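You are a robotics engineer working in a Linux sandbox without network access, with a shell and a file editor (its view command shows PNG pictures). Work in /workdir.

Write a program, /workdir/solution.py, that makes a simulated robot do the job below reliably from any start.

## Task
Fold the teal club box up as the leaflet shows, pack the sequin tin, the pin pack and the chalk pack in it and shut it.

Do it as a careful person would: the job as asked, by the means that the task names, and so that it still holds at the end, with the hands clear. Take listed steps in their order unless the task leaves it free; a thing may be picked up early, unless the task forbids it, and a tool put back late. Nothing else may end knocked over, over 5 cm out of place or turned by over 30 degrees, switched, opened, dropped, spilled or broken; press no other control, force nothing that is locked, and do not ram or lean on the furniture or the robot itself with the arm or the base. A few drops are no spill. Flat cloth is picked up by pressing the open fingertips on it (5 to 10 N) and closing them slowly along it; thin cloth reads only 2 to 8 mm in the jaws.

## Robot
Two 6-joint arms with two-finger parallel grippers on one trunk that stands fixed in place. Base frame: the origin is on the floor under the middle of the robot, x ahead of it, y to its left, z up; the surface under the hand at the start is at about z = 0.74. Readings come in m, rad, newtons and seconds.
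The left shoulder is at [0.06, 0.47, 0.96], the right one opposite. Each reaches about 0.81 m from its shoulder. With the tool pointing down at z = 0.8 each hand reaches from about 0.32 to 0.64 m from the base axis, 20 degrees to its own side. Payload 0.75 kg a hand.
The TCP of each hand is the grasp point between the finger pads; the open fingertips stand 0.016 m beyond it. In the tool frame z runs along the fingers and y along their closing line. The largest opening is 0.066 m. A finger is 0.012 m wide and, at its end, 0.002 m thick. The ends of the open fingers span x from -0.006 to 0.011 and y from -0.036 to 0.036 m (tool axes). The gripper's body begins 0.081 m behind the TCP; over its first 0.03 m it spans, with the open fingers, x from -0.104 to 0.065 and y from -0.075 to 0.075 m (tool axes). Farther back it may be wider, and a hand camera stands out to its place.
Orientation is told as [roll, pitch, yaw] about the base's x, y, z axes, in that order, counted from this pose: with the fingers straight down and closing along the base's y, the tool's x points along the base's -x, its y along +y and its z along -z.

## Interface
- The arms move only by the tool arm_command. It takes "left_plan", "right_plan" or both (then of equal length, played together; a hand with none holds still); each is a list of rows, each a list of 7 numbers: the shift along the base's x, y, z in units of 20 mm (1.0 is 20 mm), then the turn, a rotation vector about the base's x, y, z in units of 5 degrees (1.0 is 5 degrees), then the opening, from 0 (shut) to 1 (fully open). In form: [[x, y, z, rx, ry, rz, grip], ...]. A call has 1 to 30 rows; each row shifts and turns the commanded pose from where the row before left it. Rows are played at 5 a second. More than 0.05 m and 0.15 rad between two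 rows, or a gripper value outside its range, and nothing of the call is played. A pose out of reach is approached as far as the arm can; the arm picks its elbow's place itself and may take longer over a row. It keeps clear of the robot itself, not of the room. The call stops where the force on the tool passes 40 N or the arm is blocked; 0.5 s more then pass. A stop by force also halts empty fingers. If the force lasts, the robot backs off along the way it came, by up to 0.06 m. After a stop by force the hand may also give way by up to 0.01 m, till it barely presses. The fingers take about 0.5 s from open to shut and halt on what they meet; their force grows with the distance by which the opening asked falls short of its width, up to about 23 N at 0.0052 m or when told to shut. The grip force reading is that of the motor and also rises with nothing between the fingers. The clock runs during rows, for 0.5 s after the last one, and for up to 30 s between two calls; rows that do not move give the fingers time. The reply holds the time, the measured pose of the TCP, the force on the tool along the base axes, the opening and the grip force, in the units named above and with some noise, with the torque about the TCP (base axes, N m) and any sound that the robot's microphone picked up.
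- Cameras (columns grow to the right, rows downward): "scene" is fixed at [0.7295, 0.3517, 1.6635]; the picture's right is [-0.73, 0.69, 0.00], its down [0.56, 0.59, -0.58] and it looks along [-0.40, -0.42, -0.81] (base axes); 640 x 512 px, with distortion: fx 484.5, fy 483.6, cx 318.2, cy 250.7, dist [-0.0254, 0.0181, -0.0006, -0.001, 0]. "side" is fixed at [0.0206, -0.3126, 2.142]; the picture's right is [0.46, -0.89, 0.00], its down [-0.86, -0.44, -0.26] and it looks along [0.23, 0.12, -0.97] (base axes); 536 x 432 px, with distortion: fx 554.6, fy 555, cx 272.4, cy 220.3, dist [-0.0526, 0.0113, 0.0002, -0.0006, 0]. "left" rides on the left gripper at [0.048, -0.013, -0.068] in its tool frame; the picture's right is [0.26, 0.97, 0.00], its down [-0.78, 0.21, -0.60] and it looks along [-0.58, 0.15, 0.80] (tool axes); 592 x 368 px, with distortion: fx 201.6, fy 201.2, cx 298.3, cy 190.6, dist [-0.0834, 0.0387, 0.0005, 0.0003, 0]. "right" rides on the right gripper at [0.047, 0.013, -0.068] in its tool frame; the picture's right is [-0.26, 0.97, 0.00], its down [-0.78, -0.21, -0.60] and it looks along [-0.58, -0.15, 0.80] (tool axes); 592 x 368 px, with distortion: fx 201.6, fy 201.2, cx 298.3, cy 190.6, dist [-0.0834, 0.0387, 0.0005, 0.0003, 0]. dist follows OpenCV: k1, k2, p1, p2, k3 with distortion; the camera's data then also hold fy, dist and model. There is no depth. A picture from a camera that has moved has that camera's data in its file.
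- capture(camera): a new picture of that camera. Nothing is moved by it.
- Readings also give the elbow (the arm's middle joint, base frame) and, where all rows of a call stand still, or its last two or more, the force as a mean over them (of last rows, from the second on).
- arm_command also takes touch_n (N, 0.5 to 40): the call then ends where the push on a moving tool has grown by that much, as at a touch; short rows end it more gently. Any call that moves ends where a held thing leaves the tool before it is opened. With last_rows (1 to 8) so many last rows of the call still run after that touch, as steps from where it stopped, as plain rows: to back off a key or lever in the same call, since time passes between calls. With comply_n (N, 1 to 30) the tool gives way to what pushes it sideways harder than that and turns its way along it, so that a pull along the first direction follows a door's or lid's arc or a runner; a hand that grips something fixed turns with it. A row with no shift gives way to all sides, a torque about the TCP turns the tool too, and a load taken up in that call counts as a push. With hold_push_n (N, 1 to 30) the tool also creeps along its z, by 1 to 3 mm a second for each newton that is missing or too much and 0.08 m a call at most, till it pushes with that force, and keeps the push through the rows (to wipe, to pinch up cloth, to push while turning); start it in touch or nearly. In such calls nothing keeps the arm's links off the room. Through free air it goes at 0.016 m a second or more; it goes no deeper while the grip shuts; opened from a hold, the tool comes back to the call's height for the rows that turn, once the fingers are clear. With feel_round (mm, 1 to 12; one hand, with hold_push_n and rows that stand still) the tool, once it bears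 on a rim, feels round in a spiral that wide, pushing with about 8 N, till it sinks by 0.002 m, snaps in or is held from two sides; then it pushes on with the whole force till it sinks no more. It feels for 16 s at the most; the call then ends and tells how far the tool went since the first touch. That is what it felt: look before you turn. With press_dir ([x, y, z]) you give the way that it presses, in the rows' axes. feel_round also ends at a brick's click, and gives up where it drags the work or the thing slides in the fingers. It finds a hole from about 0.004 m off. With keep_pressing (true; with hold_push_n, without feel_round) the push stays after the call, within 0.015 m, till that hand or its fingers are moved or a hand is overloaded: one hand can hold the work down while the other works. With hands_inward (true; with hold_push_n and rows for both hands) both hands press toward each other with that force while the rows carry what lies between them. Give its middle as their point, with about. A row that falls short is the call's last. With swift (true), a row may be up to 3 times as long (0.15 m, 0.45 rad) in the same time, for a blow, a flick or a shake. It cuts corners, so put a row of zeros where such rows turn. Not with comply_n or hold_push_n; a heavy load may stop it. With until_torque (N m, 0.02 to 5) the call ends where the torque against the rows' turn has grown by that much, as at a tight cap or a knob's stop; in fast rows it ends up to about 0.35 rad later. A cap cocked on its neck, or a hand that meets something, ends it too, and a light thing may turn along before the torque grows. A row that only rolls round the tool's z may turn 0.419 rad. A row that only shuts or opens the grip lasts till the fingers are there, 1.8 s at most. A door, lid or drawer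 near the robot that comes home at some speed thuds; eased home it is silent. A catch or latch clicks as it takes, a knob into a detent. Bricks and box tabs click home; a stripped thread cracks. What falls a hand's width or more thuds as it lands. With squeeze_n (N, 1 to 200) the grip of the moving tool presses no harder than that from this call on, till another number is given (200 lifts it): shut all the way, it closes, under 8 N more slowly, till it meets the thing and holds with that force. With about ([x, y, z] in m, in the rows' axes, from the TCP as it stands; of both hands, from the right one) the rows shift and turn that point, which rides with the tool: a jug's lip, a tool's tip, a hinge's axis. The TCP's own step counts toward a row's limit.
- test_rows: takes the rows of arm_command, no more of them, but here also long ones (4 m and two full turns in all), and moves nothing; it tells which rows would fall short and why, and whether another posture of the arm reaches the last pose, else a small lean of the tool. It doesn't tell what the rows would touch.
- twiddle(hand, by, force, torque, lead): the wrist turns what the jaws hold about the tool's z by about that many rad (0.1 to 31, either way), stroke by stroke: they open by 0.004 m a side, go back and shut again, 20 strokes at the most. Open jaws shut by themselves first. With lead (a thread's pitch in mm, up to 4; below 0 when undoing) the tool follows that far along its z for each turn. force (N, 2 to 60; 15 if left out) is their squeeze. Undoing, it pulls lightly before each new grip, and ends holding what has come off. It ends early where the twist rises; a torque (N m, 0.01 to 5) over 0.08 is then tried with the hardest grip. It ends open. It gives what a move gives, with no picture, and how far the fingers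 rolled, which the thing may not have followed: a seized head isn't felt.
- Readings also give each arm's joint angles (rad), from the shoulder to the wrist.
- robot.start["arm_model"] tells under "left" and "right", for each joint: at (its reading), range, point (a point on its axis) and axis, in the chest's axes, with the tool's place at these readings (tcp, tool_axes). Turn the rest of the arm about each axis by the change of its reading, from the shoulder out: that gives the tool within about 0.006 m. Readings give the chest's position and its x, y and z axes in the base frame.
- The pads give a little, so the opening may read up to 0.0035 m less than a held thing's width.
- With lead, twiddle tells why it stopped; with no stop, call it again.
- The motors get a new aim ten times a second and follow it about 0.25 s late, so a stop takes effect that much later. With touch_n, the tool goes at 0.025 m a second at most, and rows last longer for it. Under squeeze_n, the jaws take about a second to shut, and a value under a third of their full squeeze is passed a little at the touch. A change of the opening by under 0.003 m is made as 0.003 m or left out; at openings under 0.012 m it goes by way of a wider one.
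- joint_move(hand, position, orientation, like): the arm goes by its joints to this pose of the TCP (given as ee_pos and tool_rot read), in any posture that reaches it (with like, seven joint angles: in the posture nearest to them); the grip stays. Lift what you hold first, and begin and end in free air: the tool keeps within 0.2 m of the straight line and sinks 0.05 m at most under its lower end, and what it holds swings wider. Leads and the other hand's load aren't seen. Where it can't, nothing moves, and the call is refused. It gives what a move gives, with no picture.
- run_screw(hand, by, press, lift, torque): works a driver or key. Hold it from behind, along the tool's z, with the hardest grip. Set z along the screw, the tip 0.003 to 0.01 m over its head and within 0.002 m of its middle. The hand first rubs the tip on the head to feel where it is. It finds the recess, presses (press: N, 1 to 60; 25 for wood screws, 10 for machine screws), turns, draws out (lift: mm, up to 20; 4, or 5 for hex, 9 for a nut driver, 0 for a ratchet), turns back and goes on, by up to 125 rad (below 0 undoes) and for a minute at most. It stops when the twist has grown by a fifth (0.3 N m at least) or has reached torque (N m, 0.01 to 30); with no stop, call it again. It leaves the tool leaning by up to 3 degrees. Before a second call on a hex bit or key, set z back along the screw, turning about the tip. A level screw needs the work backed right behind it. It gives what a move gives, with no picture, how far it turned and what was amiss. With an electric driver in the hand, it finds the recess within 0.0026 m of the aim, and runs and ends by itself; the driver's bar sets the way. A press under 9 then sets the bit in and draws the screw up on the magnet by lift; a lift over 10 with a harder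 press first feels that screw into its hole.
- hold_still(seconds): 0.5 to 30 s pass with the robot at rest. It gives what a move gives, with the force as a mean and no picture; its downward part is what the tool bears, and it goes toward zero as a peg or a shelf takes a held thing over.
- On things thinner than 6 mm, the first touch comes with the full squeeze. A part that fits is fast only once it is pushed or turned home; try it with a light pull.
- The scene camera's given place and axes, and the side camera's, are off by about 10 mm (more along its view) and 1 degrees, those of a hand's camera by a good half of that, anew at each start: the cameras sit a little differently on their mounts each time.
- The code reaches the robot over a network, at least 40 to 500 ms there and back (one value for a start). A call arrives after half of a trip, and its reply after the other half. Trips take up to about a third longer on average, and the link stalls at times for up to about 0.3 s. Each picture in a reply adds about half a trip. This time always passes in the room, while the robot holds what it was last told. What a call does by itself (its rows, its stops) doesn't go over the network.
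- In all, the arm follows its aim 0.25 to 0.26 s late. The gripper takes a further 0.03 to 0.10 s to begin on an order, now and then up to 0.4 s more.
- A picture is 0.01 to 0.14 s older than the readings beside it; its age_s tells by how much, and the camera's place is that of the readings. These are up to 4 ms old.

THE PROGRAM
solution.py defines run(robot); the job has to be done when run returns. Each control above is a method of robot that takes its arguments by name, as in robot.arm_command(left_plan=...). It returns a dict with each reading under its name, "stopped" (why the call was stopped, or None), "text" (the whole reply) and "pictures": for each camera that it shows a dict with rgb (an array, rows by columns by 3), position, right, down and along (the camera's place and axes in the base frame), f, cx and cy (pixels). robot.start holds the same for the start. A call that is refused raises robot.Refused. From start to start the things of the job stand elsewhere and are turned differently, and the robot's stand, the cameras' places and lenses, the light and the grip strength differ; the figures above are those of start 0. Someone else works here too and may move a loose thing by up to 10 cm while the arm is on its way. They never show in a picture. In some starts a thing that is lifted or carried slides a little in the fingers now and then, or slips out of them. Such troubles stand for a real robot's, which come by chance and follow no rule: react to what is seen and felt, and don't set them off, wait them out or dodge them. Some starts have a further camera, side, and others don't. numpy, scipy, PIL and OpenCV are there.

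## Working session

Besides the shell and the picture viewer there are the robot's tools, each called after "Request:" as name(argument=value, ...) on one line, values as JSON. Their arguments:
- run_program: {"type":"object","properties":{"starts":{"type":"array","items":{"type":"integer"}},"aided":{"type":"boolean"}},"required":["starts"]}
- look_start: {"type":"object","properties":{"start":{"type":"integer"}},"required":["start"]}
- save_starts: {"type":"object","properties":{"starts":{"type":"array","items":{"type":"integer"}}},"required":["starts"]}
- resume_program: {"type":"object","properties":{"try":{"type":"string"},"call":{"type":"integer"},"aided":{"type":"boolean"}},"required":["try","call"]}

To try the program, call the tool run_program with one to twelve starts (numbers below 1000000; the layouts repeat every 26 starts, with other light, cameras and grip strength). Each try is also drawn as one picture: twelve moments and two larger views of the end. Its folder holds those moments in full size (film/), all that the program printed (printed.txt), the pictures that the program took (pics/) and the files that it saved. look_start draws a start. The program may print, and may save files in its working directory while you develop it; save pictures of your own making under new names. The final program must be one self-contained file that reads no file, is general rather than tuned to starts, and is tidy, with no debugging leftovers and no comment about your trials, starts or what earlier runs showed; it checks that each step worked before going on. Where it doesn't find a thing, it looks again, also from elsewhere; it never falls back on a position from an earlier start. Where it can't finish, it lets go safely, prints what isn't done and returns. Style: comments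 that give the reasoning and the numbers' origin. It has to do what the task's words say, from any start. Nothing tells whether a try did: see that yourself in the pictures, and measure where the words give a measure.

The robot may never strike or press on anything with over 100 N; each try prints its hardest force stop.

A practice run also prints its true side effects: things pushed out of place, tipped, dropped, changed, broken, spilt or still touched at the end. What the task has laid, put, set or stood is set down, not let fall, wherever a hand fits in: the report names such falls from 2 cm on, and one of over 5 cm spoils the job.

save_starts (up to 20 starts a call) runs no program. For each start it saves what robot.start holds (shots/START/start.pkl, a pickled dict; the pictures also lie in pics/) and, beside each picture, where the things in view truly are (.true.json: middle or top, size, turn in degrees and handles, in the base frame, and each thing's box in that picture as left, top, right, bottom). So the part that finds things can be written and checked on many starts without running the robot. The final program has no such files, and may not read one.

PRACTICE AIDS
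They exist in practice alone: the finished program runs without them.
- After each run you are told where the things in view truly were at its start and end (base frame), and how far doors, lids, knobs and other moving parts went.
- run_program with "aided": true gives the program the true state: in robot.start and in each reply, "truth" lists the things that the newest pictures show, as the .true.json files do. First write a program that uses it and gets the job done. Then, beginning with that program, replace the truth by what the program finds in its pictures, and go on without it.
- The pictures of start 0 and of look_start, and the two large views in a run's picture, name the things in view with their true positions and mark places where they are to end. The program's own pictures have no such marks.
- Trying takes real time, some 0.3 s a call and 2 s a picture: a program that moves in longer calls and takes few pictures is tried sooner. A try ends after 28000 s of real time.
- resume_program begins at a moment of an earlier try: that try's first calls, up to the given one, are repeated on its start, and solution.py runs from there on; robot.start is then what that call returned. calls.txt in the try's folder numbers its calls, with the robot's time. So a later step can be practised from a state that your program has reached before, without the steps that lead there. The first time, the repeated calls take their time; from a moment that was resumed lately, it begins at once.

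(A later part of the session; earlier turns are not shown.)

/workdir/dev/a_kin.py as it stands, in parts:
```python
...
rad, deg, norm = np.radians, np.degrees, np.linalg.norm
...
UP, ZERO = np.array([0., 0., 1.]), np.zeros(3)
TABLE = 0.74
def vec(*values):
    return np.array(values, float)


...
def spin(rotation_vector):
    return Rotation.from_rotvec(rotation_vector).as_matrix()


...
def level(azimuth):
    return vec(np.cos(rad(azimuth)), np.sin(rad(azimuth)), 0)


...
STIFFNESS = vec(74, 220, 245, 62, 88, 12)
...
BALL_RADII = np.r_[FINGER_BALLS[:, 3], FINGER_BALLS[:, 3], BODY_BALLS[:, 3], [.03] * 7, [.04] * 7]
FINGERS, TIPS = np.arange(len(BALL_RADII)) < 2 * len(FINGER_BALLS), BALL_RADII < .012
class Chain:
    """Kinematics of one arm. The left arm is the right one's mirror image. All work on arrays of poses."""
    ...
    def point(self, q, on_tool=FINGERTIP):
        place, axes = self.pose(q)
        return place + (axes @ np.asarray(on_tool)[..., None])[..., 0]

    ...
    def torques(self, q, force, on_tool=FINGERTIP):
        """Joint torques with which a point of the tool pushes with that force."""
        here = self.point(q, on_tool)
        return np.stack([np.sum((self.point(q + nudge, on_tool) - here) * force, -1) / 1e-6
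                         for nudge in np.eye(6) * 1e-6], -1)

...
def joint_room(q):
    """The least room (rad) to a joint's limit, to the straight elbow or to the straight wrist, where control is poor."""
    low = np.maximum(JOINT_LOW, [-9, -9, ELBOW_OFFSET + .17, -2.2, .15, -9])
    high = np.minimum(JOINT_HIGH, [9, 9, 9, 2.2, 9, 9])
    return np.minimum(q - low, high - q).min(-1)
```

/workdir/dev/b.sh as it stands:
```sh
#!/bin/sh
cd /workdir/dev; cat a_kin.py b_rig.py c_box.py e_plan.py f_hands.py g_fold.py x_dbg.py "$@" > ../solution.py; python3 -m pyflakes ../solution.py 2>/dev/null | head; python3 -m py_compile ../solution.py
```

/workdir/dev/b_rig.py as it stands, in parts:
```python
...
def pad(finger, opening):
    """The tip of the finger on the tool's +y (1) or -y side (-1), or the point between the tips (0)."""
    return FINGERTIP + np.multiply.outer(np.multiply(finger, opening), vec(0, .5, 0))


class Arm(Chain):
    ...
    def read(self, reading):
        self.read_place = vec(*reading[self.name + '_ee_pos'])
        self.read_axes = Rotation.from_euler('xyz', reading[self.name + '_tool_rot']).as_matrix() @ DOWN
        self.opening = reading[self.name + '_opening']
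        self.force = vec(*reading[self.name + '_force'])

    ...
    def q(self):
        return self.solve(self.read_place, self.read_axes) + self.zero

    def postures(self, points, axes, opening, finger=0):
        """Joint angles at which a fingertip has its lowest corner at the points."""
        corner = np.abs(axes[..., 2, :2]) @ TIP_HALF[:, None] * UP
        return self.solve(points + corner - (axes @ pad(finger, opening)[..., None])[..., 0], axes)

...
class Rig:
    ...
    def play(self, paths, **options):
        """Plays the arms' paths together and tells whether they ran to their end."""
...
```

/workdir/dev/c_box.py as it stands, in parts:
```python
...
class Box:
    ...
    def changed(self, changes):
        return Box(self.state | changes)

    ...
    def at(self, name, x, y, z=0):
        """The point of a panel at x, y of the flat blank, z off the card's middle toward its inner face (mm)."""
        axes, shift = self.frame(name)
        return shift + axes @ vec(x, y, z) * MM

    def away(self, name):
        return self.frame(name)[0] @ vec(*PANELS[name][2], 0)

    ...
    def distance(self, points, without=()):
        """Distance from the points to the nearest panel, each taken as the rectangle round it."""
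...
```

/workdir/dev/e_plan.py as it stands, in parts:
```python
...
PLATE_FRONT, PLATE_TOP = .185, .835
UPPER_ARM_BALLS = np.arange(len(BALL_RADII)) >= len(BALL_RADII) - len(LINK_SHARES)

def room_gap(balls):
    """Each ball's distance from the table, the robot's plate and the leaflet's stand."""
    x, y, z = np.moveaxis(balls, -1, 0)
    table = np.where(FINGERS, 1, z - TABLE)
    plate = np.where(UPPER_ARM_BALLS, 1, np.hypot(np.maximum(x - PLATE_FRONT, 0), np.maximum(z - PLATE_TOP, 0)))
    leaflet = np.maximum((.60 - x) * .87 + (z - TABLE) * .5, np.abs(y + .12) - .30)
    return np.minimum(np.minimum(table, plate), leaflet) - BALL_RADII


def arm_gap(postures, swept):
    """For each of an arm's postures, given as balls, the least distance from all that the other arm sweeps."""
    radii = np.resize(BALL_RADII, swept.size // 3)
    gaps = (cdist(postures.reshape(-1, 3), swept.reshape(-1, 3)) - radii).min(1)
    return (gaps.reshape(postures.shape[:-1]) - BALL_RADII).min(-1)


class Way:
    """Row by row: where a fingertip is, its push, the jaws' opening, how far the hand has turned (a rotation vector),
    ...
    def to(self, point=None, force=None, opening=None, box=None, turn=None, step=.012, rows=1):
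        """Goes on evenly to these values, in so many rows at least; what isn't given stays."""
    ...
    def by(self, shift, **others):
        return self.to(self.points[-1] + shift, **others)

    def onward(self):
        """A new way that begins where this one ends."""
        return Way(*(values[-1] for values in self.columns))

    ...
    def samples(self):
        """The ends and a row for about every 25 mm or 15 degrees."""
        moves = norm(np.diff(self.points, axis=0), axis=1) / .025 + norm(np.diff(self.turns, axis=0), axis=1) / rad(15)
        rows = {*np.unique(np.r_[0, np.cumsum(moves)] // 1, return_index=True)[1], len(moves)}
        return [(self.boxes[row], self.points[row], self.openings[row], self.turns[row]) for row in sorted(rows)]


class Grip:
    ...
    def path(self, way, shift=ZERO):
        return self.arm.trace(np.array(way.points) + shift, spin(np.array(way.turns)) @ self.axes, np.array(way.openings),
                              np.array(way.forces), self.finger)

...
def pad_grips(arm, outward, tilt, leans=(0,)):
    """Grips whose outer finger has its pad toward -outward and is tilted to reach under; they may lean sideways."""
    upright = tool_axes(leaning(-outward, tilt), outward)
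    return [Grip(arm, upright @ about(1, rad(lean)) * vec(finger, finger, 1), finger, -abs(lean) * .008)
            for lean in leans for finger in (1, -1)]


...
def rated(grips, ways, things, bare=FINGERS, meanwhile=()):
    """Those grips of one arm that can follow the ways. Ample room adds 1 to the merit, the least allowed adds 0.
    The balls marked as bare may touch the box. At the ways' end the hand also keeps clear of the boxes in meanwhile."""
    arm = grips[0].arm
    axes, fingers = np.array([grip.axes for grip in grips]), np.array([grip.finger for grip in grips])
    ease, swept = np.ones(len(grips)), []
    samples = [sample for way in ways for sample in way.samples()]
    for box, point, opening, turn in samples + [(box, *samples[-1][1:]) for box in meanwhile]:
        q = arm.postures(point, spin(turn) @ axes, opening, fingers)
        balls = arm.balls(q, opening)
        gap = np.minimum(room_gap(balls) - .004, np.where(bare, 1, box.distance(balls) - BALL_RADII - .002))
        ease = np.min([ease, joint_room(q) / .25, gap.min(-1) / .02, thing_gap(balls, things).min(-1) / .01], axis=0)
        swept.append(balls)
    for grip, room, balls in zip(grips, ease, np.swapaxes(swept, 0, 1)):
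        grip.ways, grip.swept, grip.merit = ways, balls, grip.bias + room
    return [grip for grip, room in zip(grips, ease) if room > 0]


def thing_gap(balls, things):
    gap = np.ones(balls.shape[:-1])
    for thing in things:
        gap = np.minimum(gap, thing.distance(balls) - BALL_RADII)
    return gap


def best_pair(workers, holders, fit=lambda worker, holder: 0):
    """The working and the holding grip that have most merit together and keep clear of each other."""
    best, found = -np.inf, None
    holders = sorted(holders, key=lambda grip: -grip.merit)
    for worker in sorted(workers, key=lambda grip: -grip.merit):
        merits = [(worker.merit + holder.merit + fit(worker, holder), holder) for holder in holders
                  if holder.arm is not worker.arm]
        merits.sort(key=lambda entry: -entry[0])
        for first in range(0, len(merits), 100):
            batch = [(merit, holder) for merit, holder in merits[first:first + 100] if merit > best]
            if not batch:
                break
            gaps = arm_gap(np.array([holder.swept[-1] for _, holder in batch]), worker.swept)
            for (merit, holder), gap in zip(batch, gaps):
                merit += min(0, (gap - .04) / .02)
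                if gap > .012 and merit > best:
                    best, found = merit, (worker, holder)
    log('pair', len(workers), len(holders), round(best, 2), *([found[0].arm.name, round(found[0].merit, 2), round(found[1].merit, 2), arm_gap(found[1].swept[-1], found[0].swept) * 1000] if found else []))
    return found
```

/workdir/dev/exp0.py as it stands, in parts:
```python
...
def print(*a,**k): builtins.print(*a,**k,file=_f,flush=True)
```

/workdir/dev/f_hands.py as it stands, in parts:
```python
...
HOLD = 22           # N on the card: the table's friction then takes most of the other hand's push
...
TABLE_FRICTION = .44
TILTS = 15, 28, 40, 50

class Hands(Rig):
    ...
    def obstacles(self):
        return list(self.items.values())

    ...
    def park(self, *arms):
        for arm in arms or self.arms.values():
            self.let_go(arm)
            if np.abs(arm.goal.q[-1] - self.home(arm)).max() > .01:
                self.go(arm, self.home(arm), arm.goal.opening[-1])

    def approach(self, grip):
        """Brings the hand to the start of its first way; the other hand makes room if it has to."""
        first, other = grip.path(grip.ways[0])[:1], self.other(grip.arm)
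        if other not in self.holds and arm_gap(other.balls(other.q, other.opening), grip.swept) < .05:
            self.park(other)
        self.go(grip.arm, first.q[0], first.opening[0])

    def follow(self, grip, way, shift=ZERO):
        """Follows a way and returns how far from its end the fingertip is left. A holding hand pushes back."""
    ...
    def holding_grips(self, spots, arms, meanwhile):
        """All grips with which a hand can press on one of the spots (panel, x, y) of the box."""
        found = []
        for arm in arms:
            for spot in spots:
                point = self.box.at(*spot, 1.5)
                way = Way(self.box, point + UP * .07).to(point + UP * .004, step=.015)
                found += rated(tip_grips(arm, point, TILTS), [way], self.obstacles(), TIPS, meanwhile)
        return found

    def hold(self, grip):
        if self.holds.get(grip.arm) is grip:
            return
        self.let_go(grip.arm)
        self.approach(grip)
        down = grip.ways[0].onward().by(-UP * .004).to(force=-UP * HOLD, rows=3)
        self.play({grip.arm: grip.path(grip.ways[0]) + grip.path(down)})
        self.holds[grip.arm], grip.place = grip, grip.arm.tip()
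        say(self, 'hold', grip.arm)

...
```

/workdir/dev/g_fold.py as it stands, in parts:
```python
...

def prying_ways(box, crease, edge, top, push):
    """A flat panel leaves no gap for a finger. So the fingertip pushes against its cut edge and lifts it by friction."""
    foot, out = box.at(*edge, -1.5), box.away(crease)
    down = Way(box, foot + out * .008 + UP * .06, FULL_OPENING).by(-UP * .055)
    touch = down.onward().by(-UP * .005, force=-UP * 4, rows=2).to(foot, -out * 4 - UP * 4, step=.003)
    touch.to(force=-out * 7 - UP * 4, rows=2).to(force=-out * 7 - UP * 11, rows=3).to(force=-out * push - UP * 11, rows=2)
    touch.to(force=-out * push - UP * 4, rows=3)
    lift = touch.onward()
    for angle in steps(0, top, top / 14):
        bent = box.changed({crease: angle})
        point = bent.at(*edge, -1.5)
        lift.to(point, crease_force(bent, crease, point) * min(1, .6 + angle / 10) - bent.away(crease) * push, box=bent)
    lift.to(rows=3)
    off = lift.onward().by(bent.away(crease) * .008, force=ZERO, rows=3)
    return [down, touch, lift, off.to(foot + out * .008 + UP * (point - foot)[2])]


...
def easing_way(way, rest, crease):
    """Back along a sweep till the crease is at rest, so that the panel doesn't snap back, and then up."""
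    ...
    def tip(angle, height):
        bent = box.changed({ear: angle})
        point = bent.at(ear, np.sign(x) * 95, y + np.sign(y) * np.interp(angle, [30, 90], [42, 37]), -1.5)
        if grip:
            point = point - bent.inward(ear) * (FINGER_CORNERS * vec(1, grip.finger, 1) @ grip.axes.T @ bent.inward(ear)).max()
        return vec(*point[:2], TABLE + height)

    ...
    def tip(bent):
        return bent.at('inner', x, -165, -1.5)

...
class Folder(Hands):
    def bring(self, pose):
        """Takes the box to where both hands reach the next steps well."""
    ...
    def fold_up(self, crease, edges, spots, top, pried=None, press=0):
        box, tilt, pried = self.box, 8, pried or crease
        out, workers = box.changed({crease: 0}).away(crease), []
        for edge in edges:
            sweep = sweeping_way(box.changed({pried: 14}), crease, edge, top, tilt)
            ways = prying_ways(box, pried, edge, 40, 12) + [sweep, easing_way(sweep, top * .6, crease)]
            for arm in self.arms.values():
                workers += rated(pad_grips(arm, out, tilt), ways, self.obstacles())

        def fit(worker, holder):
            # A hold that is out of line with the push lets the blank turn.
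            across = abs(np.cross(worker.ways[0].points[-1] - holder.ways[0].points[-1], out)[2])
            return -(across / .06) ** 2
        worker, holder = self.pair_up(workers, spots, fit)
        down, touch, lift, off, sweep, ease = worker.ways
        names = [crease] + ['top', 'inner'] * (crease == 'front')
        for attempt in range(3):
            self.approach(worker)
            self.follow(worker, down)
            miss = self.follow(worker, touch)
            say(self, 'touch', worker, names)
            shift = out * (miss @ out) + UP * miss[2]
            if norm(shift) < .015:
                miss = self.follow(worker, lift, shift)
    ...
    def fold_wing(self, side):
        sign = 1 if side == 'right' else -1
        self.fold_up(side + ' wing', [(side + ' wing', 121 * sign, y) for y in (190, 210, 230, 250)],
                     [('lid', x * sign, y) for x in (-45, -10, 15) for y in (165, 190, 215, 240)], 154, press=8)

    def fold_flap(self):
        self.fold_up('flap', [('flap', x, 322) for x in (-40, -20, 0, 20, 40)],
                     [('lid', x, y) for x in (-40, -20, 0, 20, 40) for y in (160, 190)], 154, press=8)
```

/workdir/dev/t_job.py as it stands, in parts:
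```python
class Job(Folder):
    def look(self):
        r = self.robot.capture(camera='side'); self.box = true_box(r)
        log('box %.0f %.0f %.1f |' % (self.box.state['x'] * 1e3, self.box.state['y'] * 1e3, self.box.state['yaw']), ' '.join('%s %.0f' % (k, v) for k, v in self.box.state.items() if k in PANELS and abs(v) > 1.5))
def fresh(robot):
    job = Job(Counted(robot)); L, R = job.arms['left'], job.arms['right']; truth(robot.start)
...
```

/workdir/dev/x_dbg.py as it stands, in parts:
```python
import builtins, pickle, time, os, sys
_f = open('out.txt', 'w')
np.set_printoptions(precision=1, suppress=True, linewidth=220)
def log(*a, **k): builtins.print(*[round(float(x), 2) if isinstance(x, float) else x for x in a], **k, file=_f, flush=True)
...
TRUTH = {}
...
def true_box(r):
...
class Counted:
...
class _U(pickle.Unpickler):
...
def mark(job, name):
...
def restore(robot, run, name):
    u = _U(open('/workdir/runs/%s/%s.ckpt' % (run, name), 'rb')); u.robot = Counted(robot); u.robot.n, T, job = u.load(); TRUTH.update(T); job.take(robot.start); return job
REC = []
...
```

```bash
cd /workdir; cat $(ls -d runs/*/ | tail -1)out.txt
```

```text
left 0 0 0 slide [0.  0.  0.2 0.3] F -4.38 23.5 box 0.07 q4 52.27
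left 15 0 0 slide [0.1 0.1 0.3 0.3] F -5.94 24.3 box 0.0 q4 28.39
no 28 0
no 28 180
no 28 90
no 45 0
no 45 90
left 28 90 0.03 slide [0.1 0.1 0.2 0.2] F -6.3 24.9 box 0.62 q4 9.61
right 15 0 0 slide [0.  0.  0.2 0.2] F -5.82 21.1 box 0.14 q4 35.22
right 28 0 0 slide [-0.   0.   0.1  0.1] F -6.27 23.1 box 0.68 q4 13.82
right 28 90 0 slide [0.2 0.2 0.5 0.6] F -6.14 26.9 box 0.47 q4 13.7
```

```bash
cd /workdir/dev; cat > t6.py <<'EOF'
def main(robot):
    job = restore(robot,'040_start23','p3'); L, R = job.arms['left'], job.arms['right']; box=job.box
    job.park()
    arm=R; p=box.at('lid',-20,160,1.5); away=deg(np.arctan2(*(p-arm.shoulder)[1::-1])); tang=level(away+90)
    gs=sorted(job.holding_grips([('lid',-20,160)],[R],[]),key=lambda g:-g.merit)
    def desc(g):
        z=g.axes[:,2]; return 'tilt %.0f head %.0f up_tool %s merit %.2f'%(deg(np.arccos(-z[2])),deg(np.arctan2(z[1],z[0]))-away,np.round(g.axes[2],2).tolist(),g.merit)
    log(len(gs)); seen=set(); n=0
    for g in gs:
        key=tuple(np.round(g.axes[2],1))
        if key in seen: continue
        seen.add(key); n+=1
        if n>9: break
        job.approach(g); w=g.ways[0].by(-UP*.004).to(force=-UP*22,rows=3).to(rows=3); job.follow(g,w); t0=g.tip(); out=[]
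        for F in (3,6,6):
            w=w.onward().to(force=-UP*22+tang*F).to(rows=4); job.follow(g,w); out.append((g.tip()-t0)@tang*1000)
        B=true_box(job.reply) or box
        log(desc(g),'slide',np.array(out),'F',arm.force@tang,arm.force[2],'box',(B.middle-box.middle)@tang*1000,'q4',deg(arm.q[4]),'z',(g.tip()[2]-TABLE)*1e3); box=job.box=B
        job.follow(g,Way(box,g.tip(),0.).by(UP*.002).by(UP*.05,step=.02))
EOF
./b.sh t_job.py t6.py
```

```text
(no output)
```

Request:
resume_program(try="040_start23", call=129, aided=true)

```text
start 23: the program ran to its end; ended at 524 s after 31 calls; force stops 1, the hardest at 40 N; side effects: none; picture: runs/043_start23/film.png
truly, at the start (base frame, m): teal club box middle [0.392, -0.147, 0.741], turned -6.0 degrees; sequin tin middle [0.557, -0.383, 0.75], turned -59.0 degrees; teal club box inside top [0.392, -0.145, 0.743], turned -6.0 degrees; pin pack middle [0.311, -0.419, 0.75], turned -86.0 degrees; chalk pack middle [0.303, 0.243, 0.749], turned -34.0 degrees; teal club box left lid wing middle [0.313, 0.071, 0.741], turned to 0.0 degrees (shut 90.0, open 0.0); teal club box left back ear middle [0.293, -0.031, 0.741], turned to 0.0 degrees (shut 90.0, open 0.0); teal club box lid middle [0.413, 0.058, 0.741], turned to 0.0 degrees (shut 90.0, open 0.0); teal club box back wall middle [0.403, -0.042, 0.741], turned to -0.0 degrees (shut 90.0, open 0.0); teal club box inner wall middle [0.376, -0.306, 0.741], turned to 0.0 degrees (shut 90.0, open 0.0); teal club box left side middle [0.282, -0.136, 0.741], turned to 0.0 degrees (shut 90.0, open 0.0); teal club box lid flap middle [0.423, 0.154, 0.741], turned to 0.0 degrees (shut 90.0, open 0.0); teal club box wall top middle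 [0.378, -0.28, 0.741], turned to -0.0 degrees (shut 90.0, open 0.0); teal club box front wall middle [0.381, -0.252, 0.741], turned to -0.0 degrees (shut 90.0, open 0.0); teal club box right front ear middle [0.491, -0.265, 0.741], turned to -0.0 degrees (shut 90.0, open 0.0); teal club box right lid wing middle [0.513, 0.051, 0.741], turned to 0.0 degrees (shut 90.0, open 0.0)
truly, at the end (base frame, m): teal club box middle [0.413, -0.099, 0.742], turned 4.0 degrees; sequin tin middle [0.557, -0.383, 0.75], turned -59.0 degrees; teal club box inside top [0.413, -0.097, 0.743], turned 4.0 degrees; pin pack middle [0.311, -0.419, 0.75], turned -86.0 degrees; chalk pack middle [0.284, 0.246, 0.749], turned -40.0 degrees; teal club box back wall middle [0.405, 0.007, 0.742], turned to -0.0 degrees (shut 90.0, open 0.0); teal club box lid middle [0.398, 0.107, 0.741], turned to 0.0 degrees (shut 90.0, open 0.0); teal club box left back ear middle [0.347, -0.02, 0.766], turned to 80.5 degrees (shut 90.0, open 0.0); teal club box left lid wing middle [0.298, 0.103, 0.742], turned to 0.2 degrees (shut 90.0, open 0.0); teal club box right back ear middle [0.467, -0.011, 0.766], turned to 77.3 degrees (shut 90.0, open 0.0); teal club box right lid wing middle [0.498, 0.117, 0.742], turned to 0.1 degrees (shut 90.0, open 0.0); teal club box lid flap middle [0.392, 0.203, 0.742], turned to 0.1 degrees (shut 90.0, open 0.0); teal club box left side middle [0.326, -0.105, 0.766], turned to 89.8 degrees (shut 90.0, open 0.0); teal club box right side middle [0.499, -0.093, 0.766], turned to 89.6 degrees (shut 90.0, open 0.0); teal club box inner wall middle [0.418, -0.173, 0.767], turned to 97.5 degrees (shut 90.0, open 0.0); white lead middle [0.38, 0.503, 0.743]
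truly, parts that move: teal club box left lid wing turns from 90 (shut) to 0 (open) degrees: 0 at the start, 0 to 0.2 on the way, 0.2 at the end; teal club box left back ear turns from 90 (shut) to 0 (open) degrees: 0 at the start, 0 to 80.5 on the way, 80.5 at the end; teal club box lid turns from 90 (shut) to 0 (open) degrees: 0 at the start, 0 to 0.2 on the way, 0 at the end; teal club box back wall turns from 90 (shut) to 0 (open) degrees: -0 at the start, -0.2 to -0 on the way, -0 at the end; teal club box inner wall turns from 90 (shut) to 0 (open) degrees: 0 at the start, 0 to 97.5 on the way, 97.5 at the end; teal club box left side turns from 90 (shut) to 0 (open) degrees: 0 at the start, 0 to 89.8 on the way, 89.8 at the end; teal club box lid flap turns from 90 (shut) to 0 (open) degrees: 0 at the start, 0 to 0.1 on the way, 0.1 at the end; teal club box wall top turns from 90 (shut) to 0 (open) degrees: -0 at the start, -0 to 81.5 on the way, 81.5 at the end
```

```bash
cd /workdir; cat $(ls -d runs/*/ | tail -1)out.txt
```

```text
102
tilt 28 head -25 up_tool [-0.47, 0.0, -0.88] merit 0.90 slide [-0.  0.  0.] F -5.78 25.9 box 0.15 q4 36.15 z 2.14
tilt 28 head -25 up_tool [0.47, -0.0, -0.88] merit 0.90 slide [-0.  0. -0.] F -5.68 27.3 box 0.13 q4 35.34 z 1.15
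tilt 28 head -25 up_tool [-0.0, -0.47, -0.88] merit 0.90 slide [-0. -0.  0.] F -6.85 29.4 box 0.99 q4 35.85 z 1.38
tilt 15 head 0 up_tool [0.18, 0.18, -0.97] merit 0.87 slide [-0. -0. -0.] F -6.6 35.1 box 0.59 q4 52.04 z 1.24
STOP stopped in row 6 (right hand): the force on the tool passed its limit at 40 N (the readings are from after the
TROUBLE the right hand was stopped
```

```bash
cd /workdir/dev; cat > o_rec.py <<'EOF'
import sys,pickle
exec(open('a_kin.py').read())
np.set_printoptions(precision=2,suppress=True,linewidth=200)
f=open('/workdir/runs/%s/rec.pkl'%sys.argv[1],'rb'); R=[]
try:
    while 1: R+=pickle.load(f)
except EOFError: pass
for r in R:
    if r['arm']!=sys.argv[2]: continue
    c=Chain(r['arm'])
    print('%.0f'%r['t'],'miss',(c.point(r['q'])-c.point(r['goal']))*1e3,'lead',(c.point(r['aim'])-c.point(r['goal']))*1e3,'F',r['F'],'dq',deg(r['aim']-r['q']),'h',r['h'].round(1)[:3],r['doubt'])
EOF
python3 o_rec.py 043_start23 right | cut -c1-200
```

```text
435 miss [ 0.74 -1.07  0.99] lead [ 1.4  -0.76  5.71] F [2.5 0.9 0.3] dq [-0.13 -0.74 -0.24  0.23  0.25 -0.43] h [-1. -1.  1.] [0.08 0.08]
438 miss [-3.62  0.34 -2.88] lead [1.07 7.06 9.82] F [-1.7 -2.9  0.8] dq [-0.04 -0.42 -1.17 -0.46 -0.19  0.69] h [ 1.  1. -1.] [0.08 0.08]
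442 miss [-2.32  0.17 -0.57] lead [ -8.95 -17.5  -32.12] F [-1.1 -1.4 21.5] dq [-0.25  2.27  1.01  1.    0.79 -0.36] h [ 0.  0. -0.] [0.08 0.08]
443 miss [-2.24  0.15 -0.58] lead [-22.6   -8.98 -31.97] F [ 2.7 -2.1 21.6] dq [ 1.21  2.21  1.12  1.12  0.48 -0.1 ] h [ 0.  0. -0.] [0.08 0.08]
445 miss [-2.22  0.37 -0.57] lead [-36.48  -0.82 -31.82] F [ 3.4 -4.6 25.2] dq [ 2.63  2.21  1.03  1.6   0.46 -0.09] h [ 0.  0. -0.] [0.08 0.08]
447 miss [-2.22  0.38 -0.57] lead [-36.48  -0.82 -31.82] F [ 3.9 -4.7 25.9] dq [2.65 2.23 0.99 1.55 0.53 0.07] h [ 0.  0. -0.] [0.08 0.08]
449 miss [-1.04  0.8   0.4 ] lead [ 2.59 11.14 30.88] F [-1.3 -0.2 -1.5] dq [ 0.05 -2.34 -0.74  0.11 -0.28 -0.08] h [ 1. -1. -1.] [0.08 0.08]
454 miss [-2.04  0.03  1.88] lead [ 0.75  7.31 26.44] F [ 1.8  1.1 -0.8] dq [ 0.04 -2.   -0.33 -0.12 -0.44 -0.39] h [ 1. -1.  1.] [0.08 0.08]
459 miss [-1.68 -0.83  2.45] lead [ -8.92 -17.96 -32.28] F [-4.  -5.2 24.9] dq [-0.13  2.63  1.07  0.44  0.25  0.3 ] h [ 0.  0. -0.] [0.08 0.08]
460 miss [-1.67 -0.82  2.56] lead [-22.49  -9.43 -32.09] F [ 0.1 -3.4 24.2] dq [1.3  2.64 0.98 0.86 0.15 0.35] h [ 0.  0. -0.] [0.08 0.08]
462 miss [-1.63 -0.59  2.5 ] lead [-36.3   -1.27 -31.9 ] F [ 1.9 -6.7 28.4] dq [ 2.69  2.64  0.82  1.6   0.21 -0.08] h [ 0.  0. -0.] [0.08 0.08]
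464 miss [-1.62 -0.6   2.5 ] lead [-36.3   -1.27 -31.9 ] F [ 2.8 -6.3 27.3] dq [ 2.67  2.63  0.85  1.67  0.14 -0.06] h [ 0.  0. -0.] [0.08 0.08]
466 miss [-2.13  0.68  1.8 ] lead [ 2.55 11.19 30.66] F [-0.2  0.4 -0.7] dq [ 0.06 -2.08 -0.81 -0.43 -0.46  0.28] h [ 1. -1. -1.] [0.08 0.08]
469 miss [-2.28  1.12  2.85] lead [ 2.69 10.15 30.92] F [-0.4 -1.  -1.1] dq [ 0.03 -1.81 -1.28 -0.32  0.16  0.93] h [ 0.8 -1.  -1. ] [0.08 0.08]
475 miss [-1.9  -0.17  6.78] lead [ -9.03 -17.9  -31.98] F [-3.5 -6.3 27.9] dq [-0.27  3.16  0.7   1.01  0.24  0.  ] h [ 0.  0. -0.] [0.08 0.08]
477 miss [-1.8  -0.07  6.68] lead [-22.63  -9.36 -31.8 ] F [-0.7 -6.8 30.2] dq [1.18 3.11 0.73 1.3  0.05 0.03] h [ 0.  0. -0.] [0.08 0.08]
479 miss [-1.8  -0.07  6.78] lead [-36.47  -1.19 -31.63] F [  0.7 -11.   30.9] dq [ 2.62  3.11  0.71  1.61 -0.12  0.05] h [ 0.  0. -0.] [0.08 0.08]
480 miss [-1.79  0.02  6.78] lead [-36.47  -1.19 -31.63] F [  1.3 -11.   29.4] dq [ 2.6   3.07  0.79  1.65 -0.21 -0.09] h [ 0.  0. -0.] [0.08 0.08]
482 miss [-1.71 -0.56  0.84] lead [ 2.58 11.28 30.83] F [-0.2  0.6 -1.4] dq [ 0.06 -2.07 -1.11  0.04 -0.32 -0.19] h [ 1. -1. -1.] [0.08 0.08]
492 miss [-1.36 -1.19 -2.69] lead [4.47 3.61 9.25] F [-2.5 -3.6  0.7] dq [-0.27 -0.42 -1.21  0.1  -0.04  0.47] h [-1.  1. -1.] [0.08 0.08]
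500 miss [-0.08 -0.76 10.55] lead [ -9.32 -16.17 -30.28] F [-5.5 -8.8 31.1] dq [-0.    3.45  0.76  0.05 -0.25 -0.12] h [-0.  0. -0.] [0.08 0.08]
501 miss [ 0.02 -0.68 10.55] lead [-23.56  -7.87 -30.33] F [-3.8 -9.9 33.6] dq [ 1.42  3.39  0.89  0.56 -0.36 -0.17] h [-0.  0. -0.] [0.08 0.08]
503 miss [ 0.05 -0.58 10.55] lead [-38.02   0.04 -30.37] F [  1.9 -11.2  33.2] dq [ 2.83  3.4   0.86  1.15 -0.29 -0.18] h [-0.  0. -0.] [0.08 0.08]
505 miss [ 0.05 -0.58 10.55] lead [-38.02   0.04 -30.37] F [  1.5 -10.2  35.1] dq [ 2.83  3.4   0.86  1.15 -0.29 -0.18] h [-0.  0. -0.] [0.08 0.08]
507 miss [-1.24 -0.12  2.27] lead [ 6.1   9.07 31.62] F [-0.1  0.3 -1.8] dq [-0.21 -1.88 -1.47  0.2   0.16 -0.2 ] h [-0.3 -1.  -1. ] [0.08 0.08]
515 miss [ 0.13 -0.99  7.18] lead [ 3.24  9.65 31.69] F [ 0.3  0.3 -1.7] dq [ 0.2  -1.31 -1.66  0.13  0.02 -0.44] h [ 1. -1. -1.] [0.08 0.08]
```

```bash
cd /workdir/dev; cat > off.py <<'EOF'
import os,sys,pickle
os.chdir('/workdir/dev')
src=''.join(open(f).read() for f in os.environ.get('PARTS','a_kin.py b_rig.py c_box.py e_plan.py f_hands.py g_fold.py x_dbg.py t_job.py').split())
exec(src.replace("_f = open('out.txt', 'w')","_f = sys.stdout"))
class Fake:
    Refused=Exception
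    def __init__(s,n=23): s.start=pickle.load(open('/workdir/shots/%d/start.pkl'%n,'rb'))
def load(run,name):
    u = _U(open('/workdir/runs/%s/%s.ckpt' % (run, name), 'rb')); u.robot = Counted(Fake()); u.robot.n, T, job = u.load(); TRUTH.update(T); return job
def desc(g):
    z=g.axes[:,2]; p=g.ways[0].points[-1]; q=g.path(g.ways[0]).q[-1]; away=deg(np.arctan2(*(p-g.arm.shoulder)[1::-1]))
    return '%s tilt %.0f head %.0f up_tool %s merit %.2f q %s'%(g.arm.name,deg(np.arccos(-z[2])),deg(np.arctan2(z[1],z[0]))-away,np.round(g.axes[2],2).tolist(),g.merit,deg(q))
EOF
cat > o1.py <<'EOF'
exec(open('/workdir/dev/off.py').read())
job=load('040_start23','p3')
bp=best_pair
def best_pair(*a):
    r=bp(*a); print(desc(r[0])); print(desc(r[1])); h=r[1]; b=h.swept[-1]; print('gap box',(job.box.distance(b)-BALL_RADII)*1e3); print(room_gap(b)*1e3); sys.exit()
job.fold_flap()
EOF
python3 o1.py
```

```text
pair 10 790 0.92 left 1.0 0.29 34.9
left tilt 8 head -50 up_tool [0.0, -0.14, -0.99] merit 1.00 q [ 35.9  31.9 105.4  10.   38.   32.2]
right tilt 50 head -25 up_tool [-0.77, 0.0, -0.64] merit 0.29 q [ 66.9  49.8  86.  -91.6  24.9 114.7]
gap box [  8.7  12.7  21.   40.8  24.7  53.7  29.2   8.6  12.7  21.   31.5  24.7  28.6  14.5  14.4  16.   32.8  55.9  58.3  34.3  60.2  97.   16.4  87.6  96.3 103.3 131.4 164.4 197.5 230.6 263.8 297.  331.4 316.2 316.6 322.3
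 332.7 347.6 366.6 389.2]
[190.5 179.3 162.2 148.7 137.5 134.  118.7 192.7 183.8 171.  163.1 151.8 150.6 135.3  61.1  61.1  61.1  61.1  61.1  72.   61.1  54.5  15.4 126.3 136.2 136.2  72.6  96.1 123.  151.8 181.7 212.1 242.7 305.5 284.6 263.7
 242.8 221.8 200.9 180. ]
```

```bash
cd /workdir/dev; sed -i 's/w=g.ways\[0\].by(-UP\*.004)/job.follow(g,g.ways[0]); w=g.ways[0].onward().by(-UP*.004)/; s/if key in seen: continue/if key in seen or g.axes[2,2]<-.8: continue/; s/n>9/n>11/' t6.py; ./b.sh t_job.py t6.py
```

```text
(no output)
```

Request:
resume_program(try="040_start23", call=129, aided=true)

```text
start 23: the program ran to its end; ended at 563 s after 57 calls; force stops 0; side effects: club box lid is still touched; picture: runs/044_start23/film.png
truly, at the start (base frame, m): teal club box middle [0.392, -0.147, 0.741], turned -6.0 degrees; sequin tin middle [0.557, -0.383, 0.75], turned -59.0 degrees; teal club box inside top [0.392, -0.145, 0.743], turned -6.0 degrees; pin pack middle [0.311, -0.419, 0.75], turned -86.0 degrees; chalk pack middle [0.303, 0.243, 0.749], turned -34.0 degrees; teal club box left lid wing middle [0.313, 0.071, 0.741], turned to 0.0 degrees (shut 90.0, open 0.0); teal club box left back ear middle [0.293, -0.031, 0.741], turned to 0.0 degrees (shut 90.0, open 0.0); teal club box lid middle [0.413, 0.058, 0.741], turned to 0.0 degrees (shut 90.0, open 0.0); teal club box back wall middle [0.403, -0.042, 0.741], turned to -0.0 degrees (shut 90.0, open 0.0); teal club box inner wall middle [0.376, -0.306, 0.741], turned to 0.0 degrees (shut 90.0, open 0.0); teal club box left side middle [0.282, -0.136, 0.741], turned to 0.0 degrees (shut 90.0, open 0.0); teal club box lid flap middle [0.423, 0.154, 0.741], turned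 to 0.0 degrees (shut 90.0, open 0.0); teal club box wall top middle [0.378, -0.28, 0.741], turned to -0.0 degrees (shut 90.0, open 0.0); teal club box front wall middle [0.381, -0.252, 0.741], turned to -0.0 degrees (shut 90.0, open 0.0); teal club box right front ear middle [0.491, -0.265, 0.741], turned to -0.0 degrees (shut 90.0, open 0.0); teal club box right lid wing middle [0.513, 0.051, 0.741], turned to 0.0 degrees (shut 90.0, open 0.0)
truly, at the end (base frame, m): teal club box middle [0.411, -0.099, 0.742], turned 4.0 degrees; sequin tin middle [0.557, -0.383, 0.75], turned -59.0 degrees; teal club box inside top [0.411, -0.098, 0.743], turned 4.0 degrees; pin pack middle [0.311, -0.419, 0.75], turned -86.0 degrees; chalk pack middle [0.284, 0.246, 0.749], turned -40.0 degrees; teal club box back wall middle [0.403, 0.006, 0.741], turned to -0.0 degrees (shut 90.0, open 0.0); teal club box lid middle [0.396, 0.106, 0.741], turned to 0.0 degrees (shut 90.0, open 0.0); teal club box left back ear middle [0.345, -0.021, 0.766], turned to 80.5 degrees (shut 90.0, open 0.0); teal club box left lid wing middle [0.296, 0.102, 0.742], turned to 0.1 degrees (shut 90.0, open 0.0); teal club box right back ear middle [0.465, -0.011, 0.766], turned to 77.4 degrees (shut 90.0, open 0.0); teal club box right lid wing middle [0.496, 0.117, 0.742], turned to 0.1 degrees (shut 90.0, open 0.0); teal club box lid flap middle [0.389, 0.202, 0.742], turned to 0.1 degrees (shut 90.0, open 0.0); teal club box left side middle [0.325, -0.106, 0.766], turned to 89.8 degrees (shut 90.0, open 0.0); teal club box right side middle [0.497, -0.093, 0.766], turned to 89.6 degrees (shut 90.0, open 0.0); teal club box inner wall middle [0.416, -0.174, 0.767], turned to 97.5 degrees (shut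 90.0, open 0.0); white lead middle [0.38, 0.503, 0.743]
truly, parts that move: teal club box left lid wing turns from 90 (shut) to 0 (open) degrees: 0 at the start, 0 to 0.1 on the way, 0.1 at the end; teal club box left back ear turns from 90 (shut) to 0 (open) degrees: 0 at the start, 0 to 80.5 on the way, 80.5 at the end; teal club box lid turns from 90 (shut) to 0 (open) degrees: 0 at the start, 0 to 0.2 on the way, 0 at the end; teal club box back wall turns from 90 (shut) to 0 (open) degrees: -0 at the start, -0.2 to -0 on the way, -0 at the end; teal club box inner wall turns from 90 (shut) to 0 (open) degrees: 0 at the start, 0 to 97.5 on the way, 97.5 at the end; teal club box left side turns from 90 (shut) to 0 (open) degrees: 0 at the start, 0 to 89.8 on the way, 89.8 at the end; teal club box lid flap turns from 90 (shut) to 0 (open) degrees: 0 at the start, 0 to 0.1 on the way, 0.1 at the end; teal club box wall top turns from 90 (shut) to 0 (open) degrees: -0 at the start, -0 to 81.5 on the way, 81.5 at the end
```

```bash
cd /workdir; cat $(ls -d runs/*/ | tail -1)out.txt
```

```text
102
tilt 40 head -50 up_tool [-0.45, 0.45, -0.77] merit 0.71 slide [0. 0. 0.] F -5.7 23.8 box 0.19 q4 48.45 z 1.28
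tilt 40 head -50 up_tool [0.45, 0.45, -0.77] merit 0.71 slide [0.1 0.1 0.1] F -6.27 22.5 box 0.0 q4 48.16 z 0.81
tilt 40 head -50 up_tool [-0.64, 0.0, -0.77] merit 0.69 slide [0.1 0.1 0.1] F -7.47 23.2 box 0.72 q4 48.86 z 1.9
tilt 40 head -50 up_tool [-0.45, -0.45, -0.77] merit 0.66 slide [0. 0. 0.] F -6.99 21.0 box 0.0 q4 48.59 z 1.52
tilt 40 head -50 up_tool [0.45, -0.45, -0.77] merit 0.66 slide [0.  0.1 0.1] F -6.71 21.7 box 0.39 q4 48.58 z 0.76
tilt 40 head -25 up_tool [0.64, 0.0, -0.77] merit 0.65 slide [0.  0.1 0. ] F -5.35 21.9 box 0.23 q4 24.36 z 1.44
tilt 40 head -50 up_tool [0.0, -0.64, -0.77] merit 0.63 slide [-0. -0. -0.] F -6.09 21.5 box 0.62 q4 48.52 z 1.21
STOP ["right hand out of reach, approached as far as the arm can: row 1 (row 1: the arm would meet the robot's body
TROUBLE the right hand was stopped
```

```bash
cd /workdir/dev; python3 - <<'EOF'
s=open('e_plan.py').read()
s=s.replace('''def room_gap(balls):
    """Each ball's distance from the table, the robot's plate and the leaflet's stand."""
    x, y, z = np.moveaxis(balls, -1, 0)
    table = np.where(FINGERS, 1, z - TABLE)
    plate = np.where(UPPER_ARM_BALLS, 1, np.hypot(np.maximum(x - PLATE_FRONT, 0), np.maximum(z - PLATE_TOP, 0)))
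    leaflet = np.maximum((.60 - x) * .87 + (z - TABLE) * .5, np.abs(y + .12) - .30)
    return np.minimum(np.minimum(table, plate), leaflet) - BALL_RADII
''','''def plate_gap(balls):
    x, _, z = np.moveaxis(balls, -1, 0)
    return np.where(UPPER_ARM_BALLS, 1, np.hypot(np.maximum(x - PLATE_FRONT, 0), np.maximum(z - PLATE_TOP, 0))) - BALL_RADII


def room_gap(balls):
    """Each ball's distance from the table, the robot's plate and the leaflet's stand."""
    x, y, z = np.moveaxis(balls, -1, 0)
    table = np.where(FINGERS, 1, z - TABLE)
    leaflet = np.maximum((.60 - x) * .87 + (z - TABLE) * .5, np.abs(y + .12) - .30)
    return np.minimum(np.minimum(table, leaflet) - BALL_RADII, plate_gap(balls))
''')
s=s.replace('''        return [(self.boxes[row], self.points[row], self.openings[row], self.turns[row]) for row in sorted(rows)]''',
'''        return [tuple(values[row] for values in self.columns) for row in sorted(rows)]''')
s=s.replace('''    for box, point, opening, turn in samples + [(box, *samples[-1][1:]) for box in meanwhile]:
        q = arm.postures(point, spin(turn) @ axes, opening, fingers)
        balls = arm.balls(q, opening)
        gap = np.minimum(room_gap(balls) - .004, np.where(bare, 1, box.distance(balls) - BALL_RADII - .002))
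        ease = np.min([ease, joint_room(q) / .25, gap.min(-1) / .02, thing_gap(balls, things).min(-1) / .01], axis=0)
        swept.append(balls)
    for grip, room, balls in zip(grips, ease, np.swapaxes(swept, 0, 1)):
''','''    for box, point, opening, force, turn in samples:
        q = arm.postures(point, spin(turn) @ axes, opening, fingers)
        balls = arm.balls(q, opening)
        gap = np.minimum(room_gap(balls) - .004, np.where(bare, 1, box.distance(balls) - BALL_RADII - .002))
        ease = np.min([ease, joint_room(q) / .25, gap.min(-1) / .02, thing_gap(balls, things).min(-1) / .01], axis=0)
        if norm(force) > 5:
            # The robot refuses an aim that meets its own body, even where the hand never gets that far.
            aim = q + arm.torques(q, force, pad(fingers, opening)) / STIFFNESS
            swept.append(arm.balls(aim, opening))
            ease = np.min([ease, joint_room(aim) / .2, plate_gap(swept[-1]).min(-1) / .012], axis=0)
        swept.append(balls)
    for box in meanwhile:
        ease = np.minimum(ease, np.where(bare, 1, box.distance(balls) - BALL_RADII - .002).min(-1) / .02)
    for grip, room, balls in zip(grips, ease, np.swapaxes(swept, 0, 1)):
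''')
s=s.replace('''            gaps = arm_gap(np.array([holder.swept[-1] for _, holder in batch]), worker.swept)
''','''            gaps = arm_gap(np.array([holder.swept[-2:] for _, holder in batch]), worker.swept).min(-1)
''')
open('e_plan.py','w').write(s)
s=open('f_hands.py').read()
s=s.replace("TILTS = 15, 28, 40, 50","TILTS = 15, 28, 40")
s=s.replace('''                way = Way(self.box, point + UP * .07).to(point + UP * .004, step=.015)
                found''','''                way = Way(self.box, point + UP * .07).to(point + UP * .004, step=.015).to(point).to(force=-UP * HOLD, rows=3)
                found''')
s=s.replace('''        down = grip.ways[0].onward().by(-UP * .004).to(force=-UP * HOLD, rows=3)
        self.play({grip.arm: grip.path(grip.ways[0]) + grip.path(down)})
''','''        self.play({grip.arm: grip.path(grip.ways[0])})
''')
open('f_hands.py','w').write(s)
s=open('g_fold.py').read()
s=s.replace('''def prying_ways(box, crease, edge, top, push):
    """A flat panel leaves no gap for a finger. So the fingertip pushes against its cut edge and lifts it by friction."""
    foot, out = box.at(*edge, -1.5), box.away(crease)
''','''def prying_ways(box, crease, edge, top, push, held=None):
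    """A flat panel leaves no gap for a finger. So the fingertip pushes against its cut edge and lifts it by friction.
    The push goes toward the place where the blank is held, or the blank would turn about that."""
    foot, out = box.at(*edge, -1.5), box.away(crease)
    aside = ZERO if held is None else ((held - foot) / ((foot - held) @ out) + out) * vec(1, 1, 0)
''')
s=s.replace('''    touch.to(force=-out * 7 - UP * 4, rows=2).to(force=-out * 7 - UP * 11, rows=3).to(force=-out * push - UP * 11, rows=2)
    touch.to(force=-out * push - UP * 4, rows=3)
''','''    for forward, downward, rows in (7, 4, 2), (7, 11, 3), (push, 11, 2), (push, 4, 3):
        touch.to(force=(aside - out) * forward - UP * downward, rows=rows)
''')
s=s.replace("min(1, .6 + angle / 10) - bent.away(crease) * push, box=bent)","min(1, .6 + angle / 10) + (aside - bent.away(crease)) * push, box=bent)")
s=s.replace('''            ways = prying_ways(box, pried, edge, 40, 12) + [sweep, easing_way(sweep, top * .6, crease)]
            for arm in self.arms.values():
                workers += rated(pad_grips(arm, out, tilt), ways, self.obstacles())
''','''            ways = prying_ways(box, pried, edge, 40, 12) + [sweep, easing_way(sweep, top * .6, crease)]
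            for arm in self.arms.values():
                workers += rated(pad_grips(arm, out, tilt), ways, self.obstacles())
            edge_of |= {grip: edge for grip in workers if grip.ways is ways}
''')
s=s.replace("out, workers = box.changed({crease: 0}).away(crease), []","out, workers, edge_of = box.changed({crease: 0}).away(crease), [], {}")
s=s.replace('''            across = abs(np.cross(worker.ways[0].points[-1] - holder.ways[0].points[-1], out)[2])
            return -(across / .06) ** 2
''','''            line = worker.ways[0].points[-1] - holder.ways[0].points[-1]
            return -(np.cross(line, out)[2] / (line @ out) / .45) ** 2
''')
s=s.replace('''        down, touch, lift, off, sweep, ease = worker.ways
''','''        down, touch, lift, off = prying_ways(box, pried, edge_of[worker], 40, 12, holder.ways[0].points[-1])
        sweep, ease = worker.ways[4:]
''')
s=s.replace("[('lid', x, y) for x in (-40, -20, 0, 20, 40) for y in (160, 190)]","[('lid', x, y) for x in (-60, -40, -20, 0, 20, 40, 60) for y in (165, 185)]")
open('g_fold.py','w').write(s)
EOF
cat > o1.py <<'EOF'
exec(open('/workdir/dev/off.py').read())
job=load('040_start23','p3'); job.holds={}
bp=best_pair
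class Done(Exception): pass
log=lambda *a:0
def best_pair(*a):
    r=bp(*a)
    if r:
        loc=lambda g:((g.ways[0].points[-1]-job.box.middle)@job.box.axes*1e3)[:2].round()
        print('   ',r[0].arm.name[0],'%.2f'%r[0].merit,loc(r[0]),'| hold %.2f'%r[1].merit,loc(r[1]),'tilt %.0f gap %.0f fit %.2f'%(deg(np.arccos(-r[1].axes[2,2])),arm_gap(r[1].swept[-2:],r[0].swept).min()*1e3,a[2](*r)))
    else: print('    none',len(a[0]),len(a[1]))
    raise Done
b0=job.box
for pose in eval(sys.argv[1]):
    print(pose); 
    for n,f in enumerate((job.fold_flap,lambda:job.fold_wing('right'),lambda:job.fold_wing('left'))):
        job.box=b0.changed(dict(zip(('x','y','yaw'),pose))|({'flap':88} if n else {}))
        try: f()
        except Done: pass
EOF
time python3 o1.py "[(.415,-.10,3.5),(.415,-.14,3.5),(.415,-.18,0),(.42,-.14,10),(.40,-.14,-6),(.40,-.2,-6)]"
```

```text
(0.415, -0.1, 3.5)
    l 1.00 [  0. 330.] | hold 0.57 [-60. 165.] tilt 40 gap 38 fit -0.65
    l 0.97 [129. 250.] | hold 0.72 [-45. 215.] tilt 40 gap 30 fit -0.20
    l 1.00 [-129.  250.] | hold 0.17 [ 45. 190.] tilt 40 gap 31 fit -0.59
(0.415, -0.14, 3.5)
    l 1.00 [  0. 330.] | hold 0.66 [-60. 165.] tilt 40 gap 36 fit -0.65
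    l 0.51 [129. 250.] | hold 0.80 [-45. 215.] tilt 40 gap 29 fit -0.20
    l 0.96 [-129.  250.] | hold 0.62 [ 45. 190.] tilt 40 gap 29 fit -0.59
(0.415, -0.18, 0)
    l 1.00 [  0. 330.] | hold 0.63 [-60. 165.] tilt 40 gap 35 fit -0.65
    none 0 0
    l 1.00 [-129.  250.] | hold 0.62 [ 45. 190.] tilt 40 gap 29 fit -0.59
(0.42, -0.14, 10)
    l 1.00 [ -0. 330.] | hold 0.64 [-60. 165.] tilt 40 gap 34 fit -0.65
    l 1.00 [129. 250.] | hold 0.80 [-45. 215.] tilt 40 gap 26 fit -0.20
    r 0.66 [-129.  190.] | hold 0.11 [ 45. 215.] tilt 40 gap 34 fit -0.10
(0.4, -0.14, -6)
    l 1.00 [ 20. 330.] | hold 0.75 [-60. 165.] tilt 40 gap 38 fit -1.16
    none 0 0
    l 1.00 [-129.  250.] | hold 0.62 [ 45. 190.] tilt 40 gap 39 fit -0.59
(0.4, -0.2, -6)
    l 1.00 [-40. 330.] | hold 0.19 [  0. 165.] tilt 40 gap 38 fit -0.29
    none 0 0
    l 1.00 [-129.  250.] | hold 0.62 [ 45. 190.] tilt 40 gap 34 fit -0.59
real	1m11.310s
user	0m56.561s
sys	0m8.859s
```

```bash
cd /workdir/dev; cat > t6.py <<'EOF'
def main(robot):
    job = restore(robot,'040_start23','p3'); L, R = job.arms['left'], job.arms['right']; box=job.box
    job.bring(vec(.418,-.135,6)); mark(job,'p3')
    job.fold_flap(); mark(job,'flap')
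    job.fold_wing('right'); mark(job,'wing')
    job.fold_wing('left'); mark(job,'wings')
EOF
./b.sh t_job.py t6.py
```

```text
(no output)
```

Request:
resume_program(try="040_start23", call=129, aided=true)

```text
start 23: the program ran to its end; ended at 534 s after 33 calls; force stops 0; side effects: club box lid is still touched; picture: runs/045_start23/film.png
truly, at the start (base frame, m): teal club box middle [0.392, -0.147, 0.741], turned -6.0 degrees; sequin tin middle [0.557, -0.383, 0.75], turned -59.0 degrees; teal club box inside top [0.392, -0.145, 0.743], turned -6.0 degrees; pin pack middle [0.311, -0.419, 0.75], turned -86.0 degrees; chalk pack middle [0.303, 0.243, 0.749], turned -34.0 degrees; teal club box left lid wing middle [0.313, 0.071, 0.741], turned to 0.0 degrees (shut 90.0, open 0.0); teal club box left back ear middle [0.293, -0.031, 0.741], turned to 0.0 degrees (shut 90.0, open 0.0); teal club box lid middle [0.413, 0.058, 0.741], turned to 0.0 degrees (shut 90.0, open 0.0); teal club box back wall middle [0.403, -0.042, 0.741], turned to -0.0 degrees (shut 90.0, open 0.0); teal club box inner wall middle [0.376, -0.306, 0.741], turned to 0.0 degrees (shut 90.0, open 0.0); teal club box left side middle [0.282, -0.136, 0.741], turned to 0.0 degrees (shut 90.0, open 0.0); teal club box lid flap middle [0.423, 0.154, 0.741], turned to 0.0 degrees (shut 90.0, open 0.0); teal club box wall top middle [0.378, -0.28, 0.741], turned to -0.0 degrees (shut 90.0, open 0.0); teal club box front wall middle [0.381, -0.252, 0.741], turned to -0.0 degrees (shut 90.0, open 0.0); teal club box right front ear middle [0.491, -0.265, 0.741], turned to -0.0 degrees (shut 90.0, open 0.0); teal club box right lid wing middle [0.513, 0.051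, 0.741], turned to 0.0 degrees (shut 90.0, open 0.0)
truly, at the end (base frame, m): teal club box middle [0.418, -0.131, 0.742], turned 7.0 degrees; sequin tin middle [0.557, -0.383, 0.75], turned -59.0 degrees; teal club box inside top [0.418, -0.13, 0.743], turned 7.0 degrees; pin pack middle [0.311, -0.419, 0.75], turned -86.0 degrees; chalk pack middle [0.284, 0.246, 0.749], turned -40.0 degrees; teal club box left lid wing middle [0.294, 0.065, 0.742], turned to 1.0 degrees (shut 90.0, open 0.0); teal club box left back ear middle [0.349, -0.056, 0.766], turned to 80.5 degrees (shut 90.0, open 0.0); teal club box right lid wing middle [0.489, 0.088, 0.753], turned to 40.1 degrees (shut 90.0, open 0.0); teal club box back wall middle [0.406, -0.026, 0.741], turned to -0.1 degrees (shut 90.0, open 0.0); teal club box lid middle [0.394, 0.073, 0.741], turned to 0.1 degrees (shut 90.0, open 0.0); teal club box lid flap middle [0.385, 0.147, 0.761], turned to 95.5 degrees (shut 90.0, open 0.0); teal club box right back ear middle [0.468, -0.041, 0.766], turned to 77.3 degrees (shut 90.0, open 0.0); teal club box left side middle [0.332, -0.142, 0.766], turned to 89.8 degrees (shut 90.0, open 0.0); teal club box right side middle [0.504, -0.121, 0.766], turned to 89.6 degrees (shut 90.0, open 0.0); teal club box inner wall middle [0.427, -0.206, 0.767], turned to 97.5 degrees (shut 90.0, open 0.0); teal club box wall top middle [0.428, -0.209, 0.79], turned to 81.5 degrees (shut 90.0, open 0.0)
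truly, parts that move: teal club box left lid wing turns from 90 (shut) to 0 (open) degrees: 0 at the start, 0 to 1 on the way, 1 at the end; teal club box left back ear turns from 90 (shut) to 0 (open) degrees: 0 at the start, 0 to 80.5 on the way, 80.5 at the end; teal club box lid turns from 90 (shut) to 0 (open) degrees: 0 at the start, 0 to 0.1 on the way, 0.1 at the end; teal club box back wall turns from 90 (shut) to 0 (open) degrees: -0 at the start, -1.2 to -0 on the way, -0.1 at the end; teal club box inner wall turns from 90 (shut) to 0 (open) degrees: 0 at the start, 0 to 97.5 on the way, 97.5 at the end; teal club box left side turns from 90 (shut) to 0 (open) degrees: 0 at the start, 0 to 89.8 on the way, 89.8 at the end; teal club box lid flap turns from 90 (shut) to 0 (open) degrees: 0 at the start, 0 to 163.3 on the way, 95.5 at the end; teal club box wall top turns from 90 (shut) to 0 (open) degrees: -0 at the start, -0 to 81.5 on the way, 81.5 at the end
```

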